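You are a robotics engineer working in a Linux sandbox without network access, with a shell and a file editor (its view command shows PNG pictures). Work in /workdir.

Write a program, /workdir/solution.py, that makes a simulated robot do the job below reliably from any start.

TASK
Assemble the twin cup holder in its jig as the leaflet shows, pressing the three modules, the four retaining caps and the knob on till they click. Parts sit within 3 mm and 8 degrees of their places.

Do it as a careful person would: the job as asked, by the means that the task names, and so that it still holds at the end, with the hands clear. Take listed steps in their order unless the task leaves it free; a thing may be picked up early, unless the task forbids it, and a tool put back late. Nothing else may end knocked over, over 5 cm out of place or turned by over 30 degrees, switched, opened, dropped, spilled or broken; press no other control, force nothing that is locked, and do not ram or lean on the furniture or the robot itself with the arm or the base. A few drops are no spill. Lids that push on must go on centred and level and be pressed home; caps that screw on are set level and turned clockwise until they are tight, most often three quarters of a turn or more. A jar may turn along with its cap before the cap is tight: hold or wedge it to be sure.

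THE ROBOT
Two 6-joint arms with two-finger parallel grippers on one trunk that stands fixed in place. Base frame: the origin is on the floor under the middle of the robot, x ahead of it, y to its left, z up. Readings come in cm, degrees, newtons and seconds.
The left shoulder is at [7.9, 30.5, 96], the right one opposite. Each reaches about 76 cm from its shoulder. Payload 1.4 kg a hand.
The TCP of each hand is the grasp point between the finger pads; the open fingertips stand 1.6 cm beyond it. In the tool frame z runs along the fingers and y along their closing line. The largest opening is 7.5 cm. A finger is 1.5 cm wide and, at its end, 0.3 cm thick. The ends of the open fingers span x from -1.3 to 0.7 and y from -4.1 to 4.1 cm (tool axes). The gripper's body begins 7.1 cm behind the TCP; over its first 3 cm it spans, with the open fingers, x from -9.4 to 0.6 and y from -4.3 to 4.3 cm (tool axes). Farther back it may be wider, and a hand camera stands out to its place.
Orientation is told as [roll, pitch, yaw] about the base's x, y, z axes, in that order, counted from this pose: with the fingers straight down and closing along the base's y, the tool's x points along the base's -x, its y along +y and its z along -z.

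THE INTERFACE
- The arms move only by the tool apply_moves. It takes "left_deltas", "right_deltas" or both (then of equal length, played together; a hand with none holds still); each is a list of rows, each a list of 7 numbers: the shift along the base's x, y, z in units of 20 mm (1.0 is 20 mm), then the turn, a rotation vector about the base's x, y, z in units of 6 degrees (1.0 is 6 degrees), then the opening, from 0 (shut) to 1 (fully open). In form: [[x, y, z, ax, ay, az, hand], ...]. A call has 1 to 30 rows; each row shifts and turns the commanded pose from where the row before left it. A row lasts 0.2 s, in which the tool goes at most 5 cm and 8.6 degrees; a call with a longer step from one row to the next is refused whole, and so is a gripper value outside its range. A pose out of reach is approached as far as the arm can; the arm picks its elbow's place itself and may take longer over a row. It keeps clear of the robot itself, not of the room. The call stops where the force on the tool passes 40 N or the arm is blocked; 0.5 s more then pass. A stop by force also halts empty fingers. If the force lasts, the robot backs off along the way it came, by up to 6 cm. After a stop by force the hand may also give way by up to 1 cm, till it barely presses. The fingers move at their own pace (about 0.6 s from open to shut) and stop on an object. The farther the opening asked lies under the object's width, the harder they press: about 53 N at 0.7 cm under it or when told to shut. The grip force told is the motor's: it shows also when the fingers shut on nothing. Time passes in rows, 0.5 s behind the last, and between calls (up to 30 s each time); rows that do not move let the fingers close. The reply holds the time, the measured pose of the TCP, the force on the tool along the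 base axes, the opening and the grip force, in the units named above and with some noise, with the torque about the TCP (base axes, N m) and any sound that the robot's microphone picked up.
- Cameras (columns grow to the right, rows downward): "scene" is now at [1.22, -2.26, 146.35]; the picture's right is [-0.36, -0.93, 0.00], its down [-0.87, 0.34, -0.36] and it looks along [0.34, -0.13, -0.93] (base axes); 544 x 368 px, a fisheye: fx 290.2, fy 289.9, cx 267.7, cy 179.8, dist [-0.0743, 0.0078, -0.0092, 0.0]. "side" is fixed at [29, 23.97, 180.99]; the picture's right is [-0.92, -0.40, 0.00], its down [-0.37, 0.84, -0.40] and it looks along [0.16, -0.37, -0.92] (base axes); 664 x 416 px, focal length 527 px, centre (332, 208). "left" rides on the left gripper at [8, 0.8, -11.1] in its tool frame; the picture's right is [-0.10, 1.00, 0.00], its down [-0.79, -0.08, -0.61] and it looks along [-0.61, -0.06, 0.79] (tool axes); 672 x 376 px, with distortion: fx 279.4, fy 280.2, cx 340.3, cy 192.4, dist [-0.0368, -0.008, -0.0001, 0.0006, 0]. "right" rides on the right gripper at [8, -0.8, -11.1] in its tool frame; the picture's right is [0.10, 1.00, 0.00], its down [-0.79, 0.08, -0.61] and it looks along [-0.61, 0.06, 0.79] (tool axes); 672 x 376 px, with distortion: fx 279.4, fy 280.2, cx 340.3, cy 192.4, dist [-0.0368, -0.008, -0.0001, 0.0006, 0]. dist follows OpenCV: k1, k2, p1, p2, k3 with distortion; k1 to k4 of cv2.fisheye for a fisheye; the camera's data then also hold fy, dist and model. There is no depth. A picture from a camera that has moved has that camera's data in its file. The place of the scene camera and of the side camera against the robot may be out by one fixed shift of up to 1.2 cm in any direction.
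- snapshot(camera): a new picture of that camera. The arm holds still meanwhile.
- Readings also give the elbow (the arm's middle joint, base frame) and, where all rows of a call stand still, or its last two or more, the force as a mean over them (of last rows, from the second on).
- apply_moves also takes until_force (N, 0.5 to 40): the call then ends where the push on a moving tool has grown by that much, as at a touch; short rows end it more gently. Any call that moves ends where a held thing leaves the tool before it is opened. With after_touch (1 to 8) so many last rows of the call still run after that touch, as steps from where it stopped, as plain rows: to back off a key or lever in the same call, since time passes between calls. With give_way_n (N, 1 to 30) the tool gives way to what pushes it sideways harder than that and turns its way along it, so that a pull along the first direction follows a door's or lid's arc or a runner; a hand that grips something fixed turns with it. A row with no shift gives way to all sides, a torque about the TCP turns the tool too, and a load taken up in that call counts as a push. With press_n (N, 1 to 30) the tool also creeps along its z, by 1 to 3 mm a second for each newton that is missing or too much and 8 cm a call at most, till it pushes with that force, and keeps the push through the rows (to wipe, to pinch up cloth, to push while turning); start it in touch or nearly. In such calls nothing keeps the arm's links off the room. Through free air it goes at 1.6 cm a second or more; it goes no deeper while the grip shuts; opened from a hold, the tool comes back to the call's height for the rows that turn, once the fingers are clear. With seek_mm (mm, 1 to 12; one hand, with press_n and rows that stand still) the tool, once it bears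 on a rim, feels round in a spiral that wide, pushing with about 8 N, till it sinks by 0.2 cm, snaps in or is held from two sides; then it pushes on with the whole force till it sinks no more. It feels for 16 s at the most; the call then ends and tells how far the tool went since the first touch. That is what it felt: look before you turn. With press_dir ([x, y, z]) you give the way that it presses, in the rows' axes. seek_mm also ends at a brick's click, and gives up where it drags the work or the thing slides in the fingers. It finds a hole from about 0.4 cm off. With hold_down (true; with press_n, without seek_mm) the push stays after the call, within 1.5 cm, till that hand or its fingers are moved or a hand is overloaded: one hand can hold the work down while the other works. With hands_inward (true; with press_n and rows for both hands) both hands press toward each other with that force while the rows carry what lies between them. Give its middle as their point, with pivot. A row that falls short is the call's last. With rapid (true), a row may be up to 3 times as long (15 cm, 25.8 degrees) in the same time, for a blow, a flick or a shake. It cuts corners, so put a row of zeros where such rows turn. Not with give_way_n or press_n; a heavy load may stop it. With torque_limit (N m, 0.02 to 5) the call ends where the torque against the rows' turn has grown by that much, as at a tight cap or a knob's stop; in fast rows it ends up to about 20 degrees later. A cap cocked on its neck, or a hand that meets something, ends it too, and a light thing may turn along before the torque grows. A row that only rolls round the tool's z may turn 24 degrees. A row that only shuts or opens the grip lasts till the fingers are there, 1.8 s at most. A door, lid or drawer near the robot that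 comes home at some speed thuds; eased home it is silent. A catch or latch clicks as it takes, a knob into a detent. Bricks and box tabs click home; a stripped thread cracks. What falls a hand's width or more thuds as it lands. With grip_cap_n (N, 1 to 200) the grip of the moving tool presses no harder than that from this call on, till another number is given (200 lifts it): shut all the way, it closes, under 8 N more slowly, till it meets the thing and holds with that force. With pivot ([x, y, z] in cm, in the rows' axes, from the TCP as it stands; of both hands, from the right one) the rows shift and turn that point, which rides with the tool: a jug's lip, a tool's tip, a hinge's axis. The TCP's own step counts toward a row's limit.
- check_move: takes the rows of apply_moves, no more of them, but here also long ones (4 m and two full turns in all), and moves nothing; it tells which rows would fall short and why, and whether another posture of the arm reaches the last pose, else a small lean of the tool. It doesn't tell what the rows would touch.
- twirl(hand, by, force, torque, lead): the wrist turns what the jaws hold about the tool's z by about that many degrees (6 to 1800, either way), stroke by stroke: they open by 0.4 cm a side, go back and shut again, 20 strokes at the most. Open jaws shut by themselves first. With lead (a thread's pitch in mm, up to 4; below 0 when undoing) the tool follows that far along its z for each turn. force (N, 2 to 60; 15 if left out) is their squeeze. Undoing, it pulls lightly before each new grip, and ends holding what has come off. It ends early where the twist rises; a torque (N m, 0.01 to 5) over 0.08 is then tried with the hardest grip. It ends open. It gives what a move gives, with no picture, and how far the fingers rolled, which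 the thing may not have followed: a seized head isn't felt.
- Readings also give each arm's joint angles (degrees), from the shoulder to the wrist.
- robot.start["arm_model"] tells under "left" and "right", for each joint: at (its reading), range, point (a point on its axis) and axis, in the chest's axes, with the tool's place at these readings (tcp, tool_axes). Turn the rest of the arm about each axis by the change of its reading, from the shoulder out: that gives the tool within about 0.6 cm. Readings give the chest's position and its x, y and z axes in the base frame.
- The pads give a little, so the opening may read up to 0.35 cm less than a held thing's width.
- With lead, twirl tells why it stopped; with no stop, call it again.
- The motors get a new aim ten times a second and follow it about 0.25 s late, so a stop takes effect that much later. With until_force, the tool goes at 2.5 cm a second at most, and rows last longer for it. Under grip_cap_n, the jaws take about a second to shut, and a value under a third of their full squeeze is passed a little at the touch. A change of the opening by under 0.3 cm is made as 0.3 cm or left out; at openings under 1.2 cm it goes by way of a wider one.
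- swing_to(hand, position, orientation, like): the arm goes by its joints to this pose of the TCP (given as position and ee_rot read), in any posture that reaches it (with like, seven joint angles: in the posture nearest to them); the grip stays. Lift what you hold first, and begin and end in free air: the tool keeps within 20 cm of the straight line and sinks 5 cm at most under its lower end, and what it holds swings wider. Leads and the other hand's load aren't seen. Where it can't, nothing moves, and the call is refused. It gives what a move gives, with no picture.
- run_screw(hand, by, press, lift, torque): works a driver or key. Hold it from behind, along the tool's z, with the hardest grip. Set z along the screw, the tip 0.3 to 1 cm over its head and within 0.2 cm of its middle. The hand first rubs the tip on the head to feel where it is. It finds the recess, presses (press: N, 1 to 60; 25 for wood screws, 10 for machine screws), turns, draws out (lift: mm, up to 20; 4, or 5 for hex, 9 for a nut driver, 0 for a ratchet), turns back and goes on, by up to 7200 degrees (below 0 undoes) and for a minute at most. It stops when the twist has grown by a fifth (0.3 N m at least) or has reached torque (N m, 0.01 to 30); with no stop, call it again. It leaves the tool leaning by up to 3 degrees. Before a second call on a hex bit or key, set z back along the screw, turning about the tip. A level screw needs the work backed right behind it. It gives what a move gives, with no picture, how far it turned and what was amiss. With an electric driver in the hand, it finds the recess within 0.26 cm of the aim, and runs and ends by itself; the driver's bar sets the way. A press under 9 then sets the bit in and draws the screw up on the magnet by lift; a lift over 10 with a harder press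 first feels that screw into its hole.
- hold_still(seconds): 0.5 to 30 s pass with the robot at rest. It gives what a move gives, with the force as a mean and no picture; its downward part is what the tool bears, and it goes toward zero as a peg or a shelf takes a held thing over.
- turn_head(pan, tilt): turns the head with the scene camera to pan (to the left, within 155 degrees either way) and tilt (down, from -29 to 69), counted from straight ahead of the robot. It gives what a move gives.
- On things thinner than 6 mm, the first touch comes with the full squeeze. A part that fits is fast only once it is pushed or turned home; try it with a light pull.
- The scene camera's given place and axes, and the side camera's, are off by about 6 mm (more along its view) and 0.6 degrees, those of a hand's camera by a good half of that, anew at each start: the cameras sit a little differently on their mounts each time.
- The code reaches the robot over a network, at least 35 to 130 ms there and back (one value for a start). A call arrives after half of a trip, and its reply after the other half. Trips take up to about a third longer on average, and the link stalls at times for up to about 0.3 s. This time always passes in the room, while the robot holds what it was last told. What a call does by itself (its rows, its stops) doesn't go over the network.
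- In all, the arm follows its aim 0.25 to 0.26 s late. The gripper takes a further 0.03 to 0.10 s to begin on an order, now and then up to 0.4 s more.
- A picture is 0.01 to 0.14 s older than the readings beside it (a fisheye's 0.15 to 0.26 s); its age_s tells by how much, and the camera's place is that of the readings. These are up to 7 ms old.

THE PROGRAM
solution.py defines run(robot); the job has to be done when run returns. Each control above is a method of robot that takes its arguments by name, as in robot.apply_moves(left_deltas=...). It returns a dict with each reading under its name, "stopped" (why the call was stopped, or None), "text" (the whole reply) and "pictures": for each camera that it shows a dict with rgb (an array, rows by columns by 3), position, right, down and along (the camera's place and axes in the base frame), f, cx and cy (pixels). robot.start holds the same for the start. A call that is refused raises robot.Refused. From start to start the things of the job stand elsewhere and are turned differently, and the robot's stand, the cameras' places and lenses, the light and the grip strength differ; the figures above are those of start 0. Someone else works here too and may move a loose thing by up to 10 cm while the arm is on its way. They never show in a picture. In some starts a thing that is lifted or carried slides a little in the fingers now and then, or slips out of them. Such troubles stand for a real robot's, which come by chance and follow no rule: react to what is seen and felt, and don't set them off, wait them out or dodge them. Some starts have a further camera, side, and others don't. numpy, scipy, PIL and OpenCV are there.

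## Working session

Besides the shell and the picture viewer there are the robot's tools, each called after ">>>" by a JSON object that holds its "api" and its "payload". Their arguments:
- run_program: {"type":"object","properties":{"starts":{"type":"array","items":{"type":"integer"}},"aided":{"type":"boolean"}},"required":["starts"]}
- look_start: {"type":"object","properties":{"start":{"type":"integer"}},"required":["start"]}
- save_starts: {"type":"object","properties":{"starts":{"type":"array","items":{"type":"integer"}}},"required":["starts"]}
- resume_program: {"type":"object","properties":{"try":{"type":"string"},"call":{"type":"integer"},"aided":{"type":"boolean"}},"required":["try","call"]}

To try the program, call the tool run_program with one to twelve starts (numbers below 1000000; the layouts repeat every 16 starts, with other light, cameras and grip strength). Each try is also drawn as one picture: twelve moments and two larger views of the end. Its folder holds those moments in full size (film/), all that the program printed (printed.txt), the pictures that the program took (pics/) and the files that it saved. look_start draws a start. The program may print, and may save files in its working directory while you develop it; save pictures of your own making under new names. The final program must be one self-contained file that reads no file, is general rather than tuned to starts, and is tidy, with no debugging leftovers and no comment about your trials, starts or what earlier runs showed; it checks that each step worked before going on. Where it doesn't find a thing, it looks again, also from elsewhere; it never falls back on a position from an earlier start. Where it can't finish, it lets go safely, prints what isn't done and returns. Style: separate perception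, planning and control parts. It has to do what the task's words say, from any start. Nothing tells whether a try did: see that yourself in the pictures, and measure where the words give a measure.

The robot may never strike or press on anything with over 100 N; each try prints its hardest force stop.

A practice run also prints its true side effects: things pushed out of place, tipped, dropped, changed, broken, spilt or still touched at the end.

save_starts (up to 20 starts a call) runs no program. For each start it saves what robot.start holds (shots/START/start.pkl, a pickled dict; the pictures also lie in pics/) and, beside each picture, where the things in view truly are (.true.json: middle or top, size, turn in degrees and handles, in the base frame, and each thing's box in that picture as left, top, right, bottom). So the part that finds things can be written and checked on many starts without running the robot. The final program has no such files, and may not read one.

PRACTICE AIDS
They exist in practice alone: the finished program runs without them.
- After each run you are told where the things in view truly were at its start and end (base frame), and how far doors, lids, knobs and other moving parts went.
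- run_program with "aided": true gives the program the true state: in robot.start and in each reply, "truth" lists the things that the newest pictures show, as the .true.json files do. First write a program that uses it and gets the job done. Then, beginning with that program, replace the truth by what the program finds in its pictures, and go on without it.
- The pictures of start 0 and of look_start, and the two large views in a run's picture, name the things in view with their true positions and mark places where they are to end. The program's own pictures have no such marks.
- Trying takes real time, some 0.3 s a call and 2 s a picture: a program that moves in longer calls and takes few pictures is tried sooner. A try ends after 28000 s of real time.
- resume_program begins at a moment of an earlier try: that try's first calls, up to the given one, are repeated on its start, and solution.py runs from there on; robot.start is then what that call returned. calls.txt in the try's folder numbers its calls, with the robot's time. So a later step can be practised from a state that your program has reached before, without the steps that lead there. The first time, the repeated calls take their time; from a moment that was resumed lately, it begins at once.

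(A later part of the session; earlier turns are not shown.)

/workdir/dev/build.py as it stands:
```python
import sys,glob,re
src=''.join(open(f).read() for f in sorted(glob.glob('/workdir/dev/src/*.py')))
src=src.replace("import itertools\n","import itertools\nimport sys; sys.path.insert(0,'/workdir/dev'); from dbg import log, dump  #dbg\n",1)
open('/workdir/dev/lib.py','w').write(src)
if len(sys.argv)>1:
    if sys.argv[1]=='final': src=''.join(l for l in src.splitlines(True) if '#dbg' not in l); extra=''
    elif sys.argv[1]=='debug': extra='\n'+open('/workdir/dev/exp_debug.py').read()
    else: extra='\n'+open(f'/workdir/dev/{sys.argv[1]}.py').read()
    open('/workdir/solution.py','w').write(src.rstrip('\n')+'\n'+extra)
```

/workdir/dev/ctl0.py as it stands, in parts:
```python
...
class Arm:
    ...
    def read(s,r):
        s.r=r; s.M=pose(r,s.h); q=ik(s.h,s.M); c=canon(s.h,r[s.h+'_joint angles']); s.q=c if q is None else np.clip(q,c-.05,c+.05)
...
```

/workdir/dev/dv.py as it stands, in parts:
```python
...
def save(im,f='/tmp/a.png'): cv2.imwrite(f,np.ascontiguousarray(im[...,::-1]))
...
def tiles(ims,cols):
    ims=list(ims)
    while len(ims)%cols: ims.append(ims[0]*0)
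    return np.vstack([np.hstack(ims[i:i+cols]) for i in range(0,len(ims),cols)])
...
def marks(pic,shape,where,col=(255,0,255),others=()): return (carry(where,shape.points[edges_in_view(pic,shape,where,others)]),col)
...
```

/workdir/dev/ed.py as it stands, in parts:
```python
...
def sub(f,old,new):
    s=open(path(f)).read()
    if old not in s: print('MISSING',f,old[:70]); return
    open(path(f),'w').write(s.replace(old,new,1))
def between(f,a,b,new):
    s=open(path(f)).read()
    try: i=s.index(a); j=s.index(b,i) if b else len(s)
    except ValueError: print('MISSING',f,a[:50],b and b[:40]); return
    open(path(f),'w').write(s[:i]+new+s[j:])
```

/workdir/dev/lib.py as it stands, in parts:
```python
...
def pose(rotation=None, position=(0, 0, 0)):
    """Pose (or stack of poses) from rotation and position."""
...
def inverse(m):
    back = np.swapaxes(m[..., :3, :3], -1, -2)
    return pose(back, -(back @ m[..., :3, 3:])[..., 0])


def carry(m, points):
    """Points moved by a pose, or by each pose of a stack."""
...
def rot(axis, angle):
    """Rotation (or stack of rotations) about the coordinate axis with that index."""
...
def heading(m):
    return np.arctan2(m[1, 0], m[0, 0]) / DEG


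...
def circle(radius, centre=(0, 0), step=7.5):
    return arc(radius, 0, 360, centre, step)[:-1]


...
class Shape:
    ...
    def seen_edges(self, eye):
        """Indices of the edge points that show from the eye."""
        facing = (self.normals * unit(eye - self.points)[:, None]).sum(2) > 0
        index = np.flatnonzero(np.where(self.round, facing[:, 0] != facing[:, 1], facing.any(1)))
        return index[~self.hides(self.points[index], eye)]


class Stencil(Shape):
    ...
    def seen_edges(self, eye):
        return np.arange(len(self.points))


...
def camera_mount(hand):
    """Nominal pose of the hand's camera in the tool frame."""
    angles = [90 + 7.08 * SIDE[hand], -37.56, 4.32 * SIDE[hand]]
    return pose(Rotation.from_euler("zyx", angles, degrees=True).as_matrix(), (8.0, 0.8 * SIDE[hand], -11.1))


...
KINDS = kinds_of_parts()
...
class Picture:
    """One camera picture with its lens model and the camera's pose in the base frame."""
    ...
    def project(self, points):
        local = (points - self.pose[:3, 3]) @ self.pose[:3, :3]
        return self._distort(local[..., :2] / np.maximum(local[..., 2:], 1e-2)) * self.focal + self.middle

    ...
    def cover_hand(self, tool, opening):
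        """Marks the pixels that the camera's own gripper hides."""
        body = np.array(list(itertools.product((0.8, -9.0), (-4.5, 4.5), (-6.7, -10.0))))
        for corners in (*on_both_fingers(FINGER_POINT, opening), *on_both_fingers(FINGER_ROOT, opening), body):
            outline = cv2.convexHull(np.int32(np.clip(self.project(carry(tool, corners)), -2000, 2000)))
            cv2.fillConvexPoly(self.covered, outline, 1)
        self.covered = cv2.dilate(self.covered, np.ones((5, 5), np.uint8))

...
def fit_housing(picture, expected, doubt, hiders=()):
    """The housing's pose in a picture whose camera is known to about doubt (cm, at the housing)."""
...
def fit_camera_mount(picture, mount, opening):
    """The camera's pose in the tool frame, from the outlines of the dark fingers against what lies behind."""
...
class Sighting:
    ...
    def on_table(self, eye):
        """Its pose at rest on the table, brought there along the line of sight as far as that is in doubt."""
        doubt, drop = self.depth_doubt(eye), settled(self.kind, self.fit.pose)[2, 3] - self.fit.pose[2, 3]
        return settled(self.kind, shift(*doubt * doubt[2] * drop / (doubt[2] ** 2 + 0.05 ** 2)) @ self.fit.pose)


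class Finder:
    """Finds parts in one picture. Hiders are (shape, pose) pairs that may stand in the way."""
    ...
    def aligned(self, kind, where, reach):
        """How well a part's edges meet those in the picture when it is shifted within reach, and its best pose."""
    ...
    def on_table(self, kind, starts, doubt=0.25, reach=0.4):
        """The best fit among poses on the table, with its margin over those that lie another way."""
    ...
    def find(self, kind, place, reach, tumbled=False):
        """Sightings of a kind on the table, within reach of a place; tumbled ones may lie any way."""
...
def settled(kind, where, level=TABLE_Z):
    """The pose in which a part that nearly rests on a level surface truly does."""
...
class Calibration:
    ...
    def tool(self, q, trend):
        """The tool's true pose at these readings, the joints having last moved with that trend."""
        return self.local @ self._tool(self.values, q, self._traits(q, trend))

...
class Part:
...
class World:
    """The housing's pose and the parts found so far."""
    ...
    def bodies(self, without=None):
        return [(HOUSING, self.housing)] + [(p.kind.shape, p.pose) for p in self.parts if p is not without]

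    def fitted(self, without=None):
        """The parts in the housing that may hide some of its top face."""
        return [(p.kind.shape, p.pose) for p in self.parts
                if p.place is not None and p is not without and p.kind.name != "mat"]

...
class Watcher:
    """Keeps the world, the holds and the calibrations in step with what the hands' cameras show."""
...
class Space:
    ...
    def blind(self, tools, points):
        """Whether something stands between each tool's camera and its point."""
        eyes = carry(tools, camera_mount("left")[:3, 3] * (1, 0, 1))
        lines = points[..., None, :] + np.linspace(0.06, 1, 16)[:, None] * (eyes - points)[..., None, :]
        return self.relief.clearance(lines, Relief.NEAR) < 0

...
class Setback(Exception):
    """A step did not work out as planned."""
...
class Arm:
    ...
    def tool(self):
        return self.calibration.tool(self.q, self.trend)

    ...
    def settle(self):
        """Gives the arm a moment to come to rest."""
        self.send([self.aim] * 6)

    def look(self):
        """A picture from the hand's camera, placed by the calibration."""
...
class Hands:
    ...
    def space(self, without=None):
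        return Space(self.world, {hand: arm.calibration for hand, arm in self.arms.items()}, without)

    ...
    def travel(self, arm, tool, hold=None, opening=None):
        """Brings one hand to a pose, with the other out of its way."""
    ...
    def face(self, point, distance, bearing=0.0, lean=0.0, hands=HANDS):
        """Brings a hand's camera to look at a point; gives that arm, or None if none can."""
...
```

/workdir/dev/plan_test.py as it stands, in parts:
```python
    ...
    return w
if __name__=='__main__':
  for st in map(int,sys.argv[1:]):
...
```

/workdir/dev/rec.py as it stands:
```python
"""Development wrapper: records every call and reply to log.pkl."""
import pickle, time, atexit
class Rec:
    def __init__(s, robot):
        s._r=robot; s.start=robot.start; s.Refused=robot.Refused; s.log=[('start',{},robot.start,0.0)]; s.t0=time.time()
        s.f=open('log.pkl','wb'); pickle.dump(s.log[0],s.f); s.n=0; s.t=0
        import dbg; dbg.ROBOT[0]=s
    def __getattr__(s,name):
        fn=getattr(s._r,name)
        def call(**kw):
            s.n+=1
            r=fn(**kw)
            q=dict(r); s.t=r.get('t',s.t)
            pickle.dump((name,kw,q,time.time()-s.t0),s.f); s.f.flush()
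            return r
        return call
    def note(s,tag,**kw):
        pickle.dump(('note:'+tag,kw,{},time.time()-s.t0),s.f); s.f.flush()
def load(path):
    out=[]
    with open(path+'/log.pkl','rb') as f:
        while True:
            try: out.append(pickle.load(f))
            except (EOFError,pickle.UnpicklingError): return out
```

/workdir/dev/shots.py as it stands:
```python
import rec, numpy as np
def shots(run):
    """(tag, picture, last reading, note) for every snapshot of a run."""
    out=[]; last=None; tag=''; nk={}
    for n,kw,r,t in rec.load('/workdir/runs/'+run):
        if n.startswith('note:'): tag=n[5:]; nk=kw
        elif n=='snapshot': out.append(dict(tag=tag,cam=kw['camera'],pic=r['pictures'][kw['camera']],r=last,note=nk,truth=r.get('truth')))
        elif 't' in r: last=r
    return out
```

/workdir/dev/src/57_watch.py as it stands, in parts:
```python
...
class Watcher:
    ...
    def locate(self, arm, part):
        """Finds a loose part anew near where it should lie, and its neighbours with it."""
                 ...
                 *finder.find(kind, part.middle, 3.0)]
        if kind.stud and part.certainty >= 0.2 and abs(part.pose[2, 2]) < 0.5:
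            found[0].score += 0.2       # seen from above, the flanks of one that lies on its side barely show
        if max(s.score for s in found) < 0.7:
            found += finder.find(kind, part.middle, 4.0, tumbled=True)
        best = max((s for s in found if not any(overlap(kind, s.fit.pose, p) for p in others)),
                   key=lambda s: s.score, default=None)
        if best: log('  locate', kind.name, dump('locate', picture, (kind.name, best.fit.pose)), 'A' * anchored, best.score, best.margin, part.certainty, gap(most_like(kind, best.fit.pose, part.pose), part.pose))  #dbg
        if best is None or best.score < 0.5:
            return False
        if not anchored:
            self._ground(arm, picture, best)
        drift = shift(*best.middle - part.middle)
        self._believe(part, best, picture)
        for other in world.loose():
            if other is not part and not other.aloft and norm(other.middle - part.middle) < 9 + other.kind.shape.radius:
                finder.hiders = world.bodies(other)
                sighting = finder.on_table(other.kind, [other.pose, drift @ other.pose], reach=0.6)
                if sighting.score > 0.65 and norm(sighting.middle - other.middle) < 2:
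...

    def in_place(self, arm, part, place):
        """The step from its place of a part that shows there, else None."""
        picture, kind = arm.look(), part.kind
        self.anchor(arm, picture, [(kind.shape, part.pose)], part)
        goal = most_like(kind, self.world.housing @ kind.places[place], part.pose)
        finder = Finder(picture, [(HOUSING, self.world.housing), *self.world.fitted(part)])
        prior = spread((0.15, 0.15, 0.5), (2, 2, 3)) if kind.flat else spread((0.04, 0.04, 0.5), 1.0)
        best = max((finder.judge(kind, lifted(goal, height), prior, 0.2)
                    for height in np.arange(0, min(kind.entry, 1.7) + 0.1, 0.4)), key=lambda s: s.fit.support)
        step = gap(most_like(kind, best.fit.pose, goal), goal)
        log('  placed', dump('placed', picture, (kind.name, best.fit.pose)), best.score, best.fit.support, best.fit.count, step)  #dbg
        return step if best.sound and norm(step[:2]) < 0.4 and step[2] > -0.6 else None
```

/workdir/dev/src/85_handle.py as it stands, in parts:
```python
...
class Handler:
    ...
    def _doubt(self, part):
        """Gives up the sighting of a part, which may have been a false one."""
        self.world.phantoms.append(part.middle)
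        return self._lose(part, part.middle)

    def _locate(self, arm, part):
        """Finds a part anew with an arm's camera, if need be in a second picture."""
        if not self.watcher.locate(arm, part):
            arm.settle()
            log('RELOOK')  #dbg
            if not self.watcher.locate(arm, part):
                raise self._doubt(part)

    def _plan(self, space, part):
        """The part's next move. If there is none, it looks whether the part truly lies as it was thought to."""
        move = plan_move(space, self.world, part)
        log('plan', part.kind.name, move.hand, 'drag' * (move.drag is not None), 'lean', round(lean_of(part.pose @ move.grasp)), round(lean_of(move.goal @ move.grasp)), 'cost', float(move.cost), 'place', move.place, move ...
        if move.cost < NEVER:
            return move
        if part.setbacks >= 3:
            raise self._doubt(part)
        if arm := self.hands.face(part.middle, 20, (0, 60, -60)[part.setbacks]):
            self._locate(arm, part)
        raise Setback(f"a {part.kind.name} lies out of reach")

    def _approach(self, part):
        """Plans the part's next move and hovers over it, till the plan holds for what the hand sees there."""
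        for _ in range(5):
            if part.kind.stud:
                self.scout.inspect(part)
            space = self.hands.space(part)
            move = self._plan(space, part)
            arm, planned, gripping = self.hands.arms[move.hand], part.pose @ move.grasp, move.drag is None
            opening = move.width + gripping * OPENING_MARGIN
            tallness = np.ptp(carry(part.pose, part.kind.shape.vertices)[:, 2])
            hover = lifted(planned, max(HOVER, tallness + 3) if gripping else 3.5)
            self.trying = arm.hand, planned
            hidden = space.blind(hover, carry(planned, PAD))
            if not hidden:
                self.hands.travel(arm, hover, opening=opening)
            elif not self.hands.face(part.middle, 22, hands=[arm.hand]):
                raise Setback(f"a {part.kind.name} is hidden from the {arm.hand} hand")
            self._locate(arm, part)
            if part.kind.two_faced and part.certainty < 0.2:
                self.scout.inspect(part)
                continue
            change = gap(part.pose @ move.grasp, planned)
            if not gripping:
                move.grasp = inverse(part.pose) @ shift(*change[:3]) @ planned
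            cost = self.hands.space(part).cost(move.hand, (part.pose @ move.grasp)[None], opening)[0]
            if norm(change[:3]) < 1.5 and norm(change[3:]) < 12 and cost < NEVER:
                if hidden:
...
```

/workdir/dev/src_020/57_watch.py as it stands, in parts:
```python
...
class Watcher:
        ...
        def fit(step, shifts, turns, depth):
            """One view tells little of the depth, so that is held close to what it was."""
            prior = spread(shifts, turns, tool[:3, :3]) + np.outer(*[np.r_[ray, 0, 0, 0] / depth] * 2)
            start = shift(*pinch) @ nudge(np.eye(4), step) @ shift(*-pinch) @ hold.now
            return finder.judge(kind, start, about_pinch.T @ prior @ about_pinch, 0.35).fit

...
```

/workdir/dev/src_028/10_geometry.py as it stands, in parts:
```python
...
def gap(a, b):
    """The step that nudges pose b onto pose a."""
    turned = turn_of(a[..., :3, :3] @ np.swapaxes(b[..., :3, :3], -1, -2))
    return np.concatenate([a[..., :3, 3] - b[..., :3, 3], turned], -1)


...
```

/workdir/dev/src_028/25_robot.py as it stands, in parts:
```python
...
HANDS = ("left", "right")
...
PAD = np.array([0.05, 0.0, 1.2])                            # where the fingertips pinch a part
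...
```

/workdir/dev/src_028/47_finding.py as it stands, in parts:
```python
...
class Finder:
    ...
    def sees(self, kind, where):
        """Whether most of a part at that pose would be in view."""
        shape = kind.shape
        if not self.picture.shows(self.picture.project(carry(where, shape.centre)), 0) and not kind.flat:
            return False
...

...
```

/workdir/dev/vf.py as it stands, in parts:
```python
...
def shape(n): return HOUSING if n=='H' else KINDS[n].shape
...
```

View /tmp/b.png

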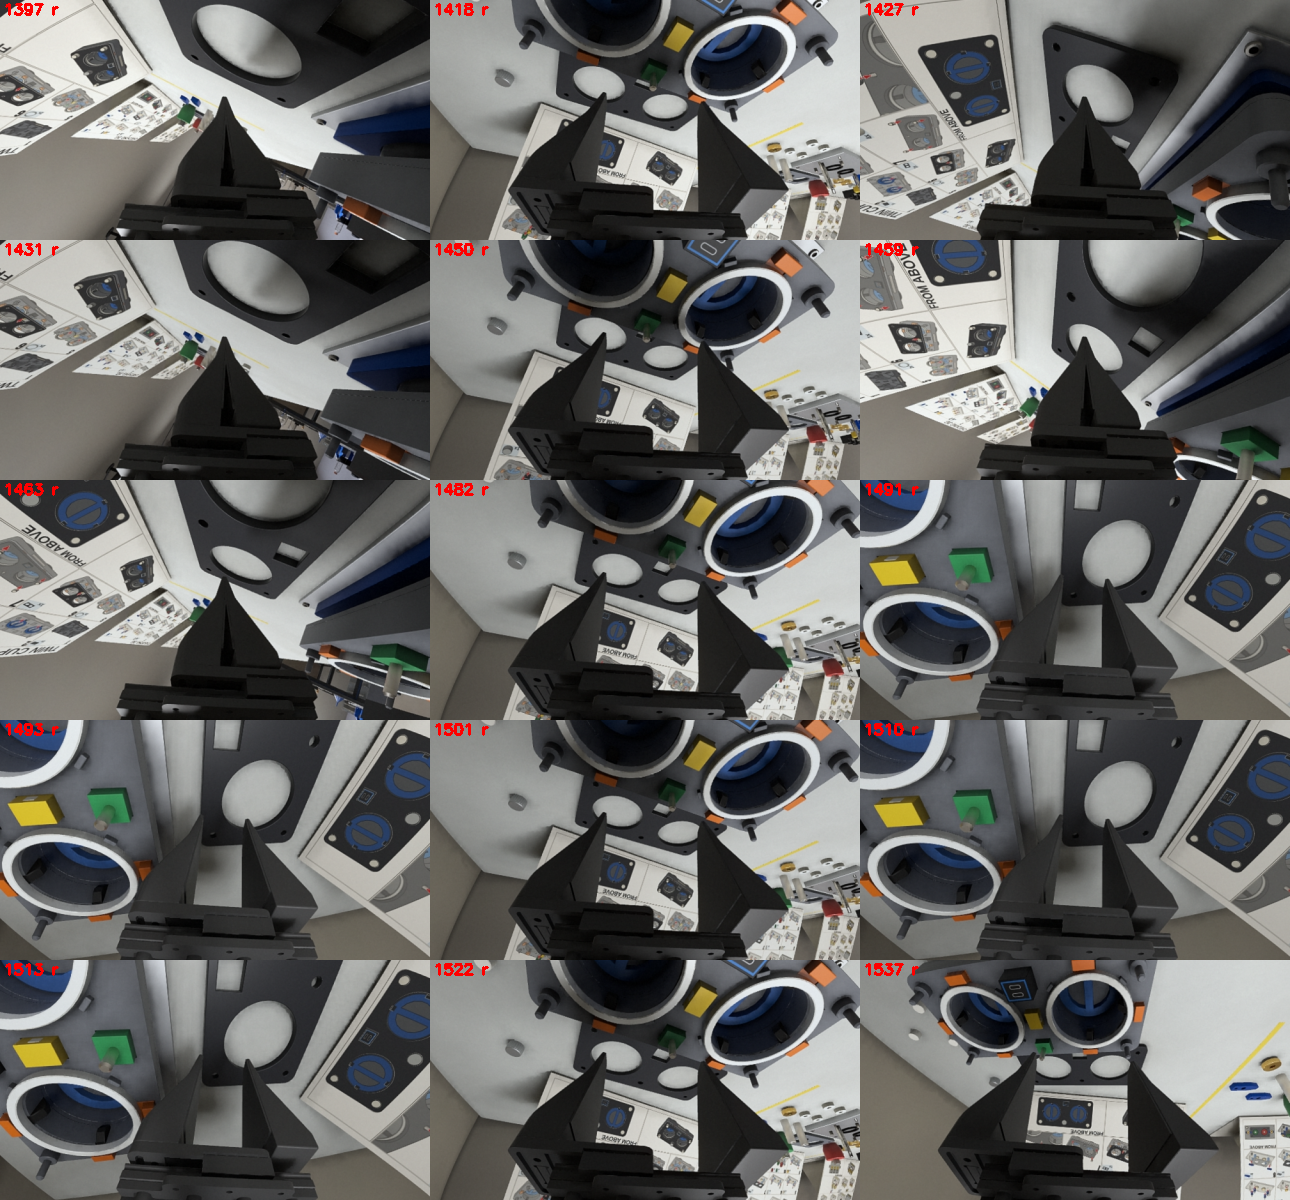

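```bash
cd /workdir/dev; cat dv.py | head -40; cat > t12.py <<'E'
from dv import *
import glob,re,json
d='/workdir/runs/029_start307'
C=[l.split() for l in open(d+'/calls.txt')]; snaps=[(int(c[0]),float(c[1])) for c in C if c[3]=='snapshot']
P=[p for k,p in sorted((int(re.findall(r'(\d+)_\w+\.png',p)[0]),p) for p in glob.glob(d+'/pics/*.png')) if k>0]
print(len(P),len(snaps))
H=pose(rot(2,-90),(50.42,-12.55,80)); K=KINDS['bezel']
def load(t):
    p=P[int(np.argmin([abs(s[1]-t) for s in snaps]))]; J=json.load(open(p[:-3]+'json')); J['rgb']=cv2.imread(p)[...,::-1]
    return J,p
print(load(1491)[0].keys())
E
python t12.py
```

```text
"""Development helpers."""
import sys; sys.path.insert(0,'/workdir/dev')
from lib import *
from shots import shots
import rec, pickle, time
np.set_printoptions(precision=2,suppress=True,linewidth=170)
def gam(im,g=0.6): return (255*(im/255.)**g).astype('u1')
def save(im,f='/tmp/a.png'): cv2.imwrite(f,np.ascontiguousarray(im[...,::-1]))
def told(r,h): return pose(Rotation.from_euler('xyz',r[h+'_ee_rot'],degrees=True).as_matrix()@FINGERS_DOWN,r[h+'_position'])
def tiles(ims,cols):
    ims=list(ims)
    while len(ims)%cols: ims.append(ims[0]*0)
    return np.vstack([np.hstack(ims[i:i+cols]) for i in range(0,len(ims),cols)])
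def crop(pic,centre,half,size=300,marks=(),text='',g=.7):
    """zoomed crop round a 3-D point; marks: list of (points3d, colour)"""
    c=pic.project(np.array(centre,float)); w=half*280/norm(centre-pic.pose[:3,3]); k=size/(2*w)
    M=np.array([[k,0,size/2-k*c[0]],[0,k,size/2-k*c[1]]]); im=cv2.warpAffine(gam(pic.rgb,g),M,(size,size),flags=cv2.INTER_CUBIC)
    for P,col in marks:
        if len(P):
            for u in pic.project(P)@M[:,:2].T+M[:,2]:
                if np.abs(u).max()<5000: cv2.circle(im,(int(u[0]*8),int(u[1]*8)),8,col,-1,cv2.LINE_AA,3)
    for i,t in enumerate(text.split('\n')): cv2.putText(im,t,(3,12+13*i),0,.42,(255,255,0),1,cv2.LINE_AA)
    return im
def marks(pic,shape,where,col=(255,0,255),others=()): return (carry(where,shape.points[edges_in_view(pic,shape,where,others)]),col)
def upright(pic,centre,half,size=300,marks=(),text='',g=.7,up=(0,0,1),gain=1.):
    """virtual pinhole view aimed at a 3-D point, with 'up' upward"""
    centre=np.array(centre,float); e=pic.pose[:3,3]; z=unit(centre-e); x=unit(np.cross(z,up)); y=np.cross(z,x); d=norm(centre-e)
    u=(np.arange(size)-size/2+.5)/size*2*half; P=centre+u[None,:,None]*x+u[:,None,None]*y
    im=gam(np.clip(pic.sample(pic.rgb,pic.project(P),cv2.INTER_CUBIC)*gain,0,255),g)
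    for Q,col in marks:
        if len(Q):
            v=np.asarray(Q)-e; v=np.c_[v@x,v@y]/(v@z)[:,None]*d/half*size/2+size/2-.5
            for w in v:
                if np.abs(w).max()<5000: cv2.circle(im,(int(w[0]*8),int(w[1]*8)),7,col,-1,cv2.LINE_AA,3)
    for i,t in enumerate(text.split('\n')): cv2.putText(im,t,(3,12+13*i),0,.42,(255,255,0),1,cv2.LINE_AA)
    return im
def escore(pic,shape,where,others=(),cap=.08,mean=False):
    i=edges_in_view(pic,shape,where,others)
    if len(i)<2: return 0.
    px,n=pic.normals(carry(where,shape.points[i]),shape.tangents[i]@where[:3,:3].T)
394 394
dict_keys(['position', 'right', 'down', 'along', 'f', 'cx', 'cy', 'fy', 'dist', 'model', 'age_s', 'rgb'])
```

```bash
cd /workdir/dev; cat >> t12.py <<'E'
W=World(H)
for n,k in KINDS.items():
    if n in('bezel','cap','knob'): continue
    W.parts+=[Part(k,H@p,1,i) for i,p in enumerate(k.places)]
J0=json.load(open('/workdir/runs/029_start307/pics/000_right.json')); J0['rgb']=cv2.imread('/workdir/runs/029_start307/pics/000_right.png')[...,::-1]
M=fit_camera_mount(Picture(J0),camera_mount('right'),7.5).pose
def placed(t,width):
    J,p=load(t); pic=Picture(J); tool=pic.pose@inverse(camera_mount('right')); pic.pose=tool@M; pic.cover_hand(tool,width)
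    f=fit_housing(pic,H,2.5,W.fitted()); print(t,'housing',round(f.support,2),f.count,gap(f.pose,H))
    pic.pose=H@inverse(f.pose)@pic.pose
    return pic
if __name__=='__main__':
    pic=placed(1500.7,7.5); F=Finder(pic,W.bodies()); S=F.find(K,np.array([66,-14,74.]),11.5,True)
    for s in S: print(s.score,s.fit.support,s.fit.count,s.margin,s.middle,heading(s.fit.pose))
    B=settled(K,S[0].fit.pose); ims=[]
    for t in (1490.7,1492.9,1510.3,1513.1):
        pic=placed(t,3.4); F=Finder(pic,W.bodies())
        found=[F.on_table(K,[B,F.aligned(K,B,1.5)[1]]),*F.find(K,carry(B,K.shape.centre),3.0)]
        for s in found: print('  ',round(s.score,2),round(s.fit.support,2),s.fit.count,len(K.shape.seen_edges(carry(inverse(s.fit.pose),F.eye))),s.middle,heading(s.fit.pose))
        im=gam(pic.rgb).copy()
        for u in pic.project(marks(pic,K.shape,found[0].fit.pose,others=W.bodies())[0]): cv2.circle(im,tuple(int(v) for v in u),1,(255,0,255),-1)
        ims.append(im)
    save(tiles(ims[:2],2))
E
python t12.py
```

```text
394 394
dict_keys(['position', 'right', 'down', 'along', 'f', 'cx', 'cy', 'fy', 'dist', 'model', 'age_s', 'rgb'])
1500.7 housing 0.71 262 [-0.01 -0.25 -0.09 -1.76  1.02  1.81]
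0.8522584013429139 0.8658318425760286 559 1.7 [66.49 -9.46 74.34] -92.31057038053895
0.38186845662160723 0.6366197183098592 355 0.1 [60.93 -3.54 74.4 ] -2.563985426035968
0.3119871520350631 0.5108359133126935 323 0.12 [ 60.64 -15.83  74.3 ] 6.68987232217501
1490.7 housing 0.49 150 [-0.07 -0.75 -0.17  1.35  3.43 -0.24]
   0.27 0.44 392 831 [66.71 -9.01 74.33] -90.74905650341798
1492.9 housing 0.4 144 [ 0.03 -0.7  -0.05  1.66  1.06 -2.4 ]
   0.44 0.7 385 833 [66.08 -8.24 74.11] -88.0480247793817
   0.45 0.72 383 833 [66.1  -8.24 74.08] -88.17682630462367
1510.3 housing 0.52 120 [-0.02 -0.53 -0.08  0.69  1.41 -0.99]
   0.47 0.73 388 832 [66.25 -8.66 74.35] -89.3607995352683
   0.44 0.69 387 832 [66.27 -8.66 74.32] -89.53510615971639
1513.1 housing 0.53 223 [ 0.19 -0.06  0.92  2.26 -2.35  0.71]
   0.25 0.44 383 831 [65.7  -9.64 72.81] -91.24161671162338
```

View /tmp/a.png

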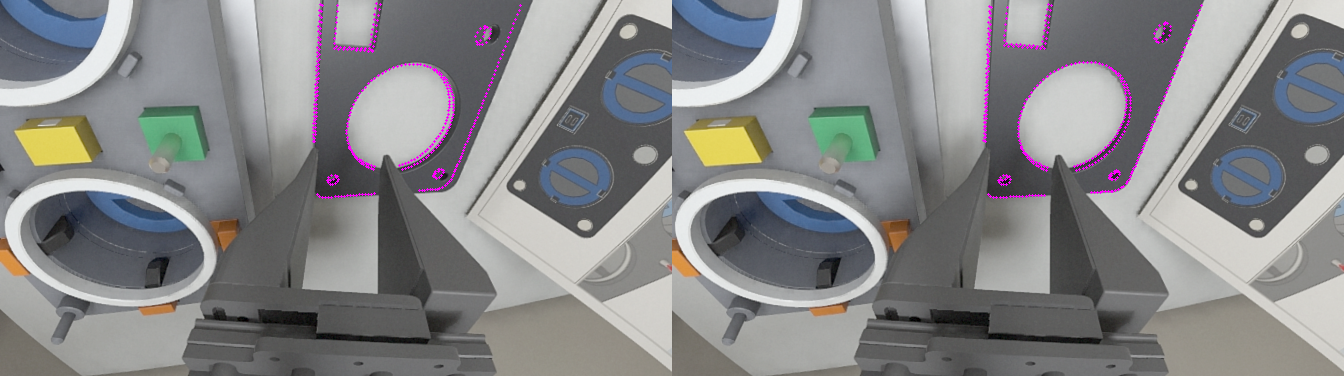

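```bash
cd /workdir/dev; cp -r src src_029; python - <<'E'
from ed import *
sub('57','''        if best is None or best.score < 0.5:
            return False
''','''        partly = best and kind.flat and best.fit.support > 0.6 and not finder.sees(kind, part.pose)
        if best is None or best.score < (0.35 if partly else 0.5):
            return False
''')
sub('57','''    def in_place(self, arm, part, place):''','''    def in_sight(self, arm, part):
        """Whether an arm's camera would show most of a part, if that lay where it is thought to."""
        return Finder(arm.look(), self.world.bodies(part)).sees(part.kind, part.pose)

    def in_place(self, arm, part, place):''')
between('85','''    def _locate(self, arm, part):''','''    def _plan(self''','''    def _locate(self, arm, part):
        """Finds a part anew with an arm's camera, if need be in a second picture; tells whether it did."""
        if self.watcher.locate(arm, part):
            return True
        arm.settle()
        log('RELOOK')  #dbg
        return self.watcher.locate(arm, part)

    def _hover_shows(self, arm, part, hover, opening):
        """Hovers over a part and finds it anew; tells whether enough of it shows from there."""
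        self.hands.travel(arm, hover, opening=opening)
        if self._locate(arm, part):
            return True
        if self.watcher.in_sight(arm, part):
            raise self._doubt(part)
        log('UNSEEN')  #dbg
        return False

    def _view(self, part, bearing=0.0, hands=HANDS):
        """Finds a part anew from a good viewpoint; tells whether there is one."""
        arm = self.hands.face(part.middle, 22, bearing, hands=hands)
        if arm and not self._locate(arm, part):
            raise self._doubt(part)
        return bool(arm)

''')
sub('85','''        if arm := self.hands.face(part.middle, 20, (0, 60, -60)[part.setbacks]):
            self._locate(arm, part)
''','''        self._view(part, (0, 60, -60)[part.setbacks])
''')
between('85','''            hidden = space.blind(hover''','''            if part.kind.two_faced and part.certainty''','''            hidden = space.blind(hover, carry(planned, PAD)) or not self._hover_shows(arm, part, hover, opening)
            if hidden and not self._view(part, hands=[arm.hand]):
                raise Setback(f"a {part.kind.name} is hidden from the {arm.hand} hand")
''')
E
sed -n 20,95p src/85_handle.py; grep -n "def sees" -A8 src/47_finding.py; grep -n "def locate" -A36 src/57_watch.py | grep -n dbg
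```

```text
        """Gives up the sighting of a part, which may have been a false one."""
        self.world.phantoms.append(part.middle)
        return self._lose(part, part.middle)

    def _locate(self, arm, part):
        """Finds a part anew with an arm's camera, if need be in a second picture; tells whether it did."""
        if self.watcher.locate(arm, part):
            return True
        arm.settle()
        log('RELOOK')  #dbg
        return self.watcher.locate(arm, part)

    def _hover_shows(self, arm, part, hover, opening):
        """Hovers over a part and finds it anew; tells whether enough of it shows from there."""
        self.hands.travel(arm, hover, opening=opening)
        if self._locate(arm, part):
            return True
        if self.watcher.in_sight(arm, part):
            raise self._doubt(part)
        log('UNSEEN')  #dbg
        return False

    def _view(self, part, bearing=0.0, hands=HANDS):
        """Finds a part anew from a good viewpoint; tells whether there is one."""
        arm = self.hands.face(part.middle, 22, bearing, hands=hands)
        if arm and not self._locate(arm, part):
            raise self._doubt(part)
        return bool(arm)

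    def _plan(self, space, part):
        """The part's next move. If there is none, it looks whether the part truly lies as it was thought to."""
        move = plan_move(space, self.world, part)
        log('plan', part.kind.name, move.hand, 'drag' * (move.drag is not None), 'lean', round(lean_of(part.pose @ move.grasp)), round(lean_of(move.goal @ move.grasp)), 'cost', float(move.cost), 'place', move.place, move.release, 'pad', carry(move.grasp, PAD))  #dbg
        if move.cost < NEVER:
            return move
        if part.setbacks >= 3:
            raise self._doubt(part)
        self._view(part, (0, 60, -60)[part.setbacks])
        raise Setback(f"a {part.kind.name} lies out of reach")

    def _approach(self, part):
        """Plans the part's next move and hovers over it, till the plan holds for what the hand sees there."""
        for _ in range(5):
            if part.kind.stud:
                self.scout.inspect(part)
            space = self.hands.space(part)
            move = self._plan(space, part)
            arm, planned, gripping = self.hands.arms[move.hand], part.pose @ move.grasp, move.drag is None
            opening = move.width + gripping * OPENING_MARGIN
            tallness = np.ptp(carry(part.pose, part.kind.shape.vertices)[:, 2])
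            hover = lifted(planned, max(HOVER, tallness + 3) if gripping else 3.5)
            self.trying = arm.hand, planned
            hidden = space.blind(hover, carry(planned, PAD)) or not self._hover_shows(arm, part, hover, opening)
            if hidden and not self._view(part, hands=[arm.hand]):
                raise Setback(f"a {part.kind.name} is hidden from the {arm.hand} hand")
            if part.kind.two_faced and part.certainty < 0.2:
                self.scout.inspect(part)
                continue
            change = gap(part.pose @ move.grasp, planned)
            if not gripping:
                move.grasp = inverse(part.pose) @ shift(*change[:3]) @ planned
            cost = self.hands.space(part).cost(move.hand, (part.pose @ move.grasp)[None], opening)[0]
            if norm(change[:3]) < 1.5 and norm(change[3:]) < 12 and cost < NEVER:
                if hidden:
                    self.hands.travel(arm, hover, opening=opening)
                    self.watcher.anchor(arm, arm.look())
                return arm, move
        raise Setback(f"no grasp of a {part.kind.name} holds good")

    @staticmethod
    def _descend(arm, tool, point, pauses=(1.8,)):
        """Comes down on a pose from above, and pauses at some heights to aim a point on the tool."""
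        for height in pauses:
            arm.slide(lifted(tool, height))
            arm.trim(shift(*point), lifted(tool, height) @ shift(*point), 0.2)
        arm.slide(tool, 0.15)
101:    def sees(self, kind, where):
102-        """Whether most of a part at that pose would be in view."""
103-        shape = kind.shape
104-        if not self.picture.shows(self.picture.project(carry(where, shape.centre)), 0) and not kind.flat:
105-            return False
106-        in_view = edges_in_view(self.picture, shape, where, self._in_the_way(shape, where))
107-        return len(in_view) > 0.6 * len(shape.seen_edges(carry(inverse(where), self.eye)))
108-
109-    def judge(self, kind, start, prior, reach=0.3, expected=None):
8:158-            log('  locate aloft', kind.name, dump('locate', picture, (kind.name, sighting.fit.pose)), sighting.fit.support, gap(sighting.fit.pose, part.pose))  #dbg
19:169-        if best: log('  locate', kind.name, dump('locate', picture, (kind.name, best.fit.pose)), 'A' * anchored, best.score, best.margin, part.certainty, gap(most_like(kind, best.fit.pose, part.pose), part.pose))  #dbg
```

```bash
cd /workdir/dev; python build.py debug; cat cfg.json; python - <<'E'
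exec(open('t12.py').read().split("if __name__")[0])
class A:
    def __init__(s,t): s.t=t
    def look(s): return placed(s.t,3.4)
for t in (1490.7,1492.9,1510.3):
    w=Watcher(W); w.anchor=lambda *a,**k: True
    p=Part(K,settled(K,pose(rot(2,-92.3),(66.49,-9.46,74))),1.0); W.parts.append(p)
    print(t,w.locate(A(t),p),p.middle,w.in_sight(A(t),p)); W.parts.remove(p)
E
rm -rf /workdir/runs/01[0-9]_* /workdir/runs/02[0-4]_*; rm -f out.txt; du -sh /workdir/runs
```

```text
{"all":null}
394 394
dict_keys(['position', 'right', 'down', 'along', 'f', 'cx', 'cy', 'fy', 'dist', 'model', 'age_s', 'rgb'])
1490.7 housing 0.49 150 [-0.07 -0.75 -0.17  1.35  3.43 -0.24]
1490.7 housing 0.49 150 [-0.07 -0.75 -0.17  1.35  3.43 -0.24]
1490.7 True [66.7  -8.77 74.4 ] False
1492.9 housing 0.4 144 [ 0.03 -0.7  -0.05  1.66  1.06 -2.4 ]
1492.9 housing 0.4 144 [ 0.03 -0.7  -0.05  1.66  1.06 -2.4 ]
1492.9 True [66.05 -8.23 74.4 ] False
1510.3 housing 0.52 120 [-0.02 -0.53 -0.08  0.69  1.41 -0.99]
1510.3 housing 0.52 120 [-0.02 -0.53 -0.08  0.69  1.41 -0.99]
1510.3 True [66.24 -8.65 74.4 ] False
8.8G	/workdir/runs
```

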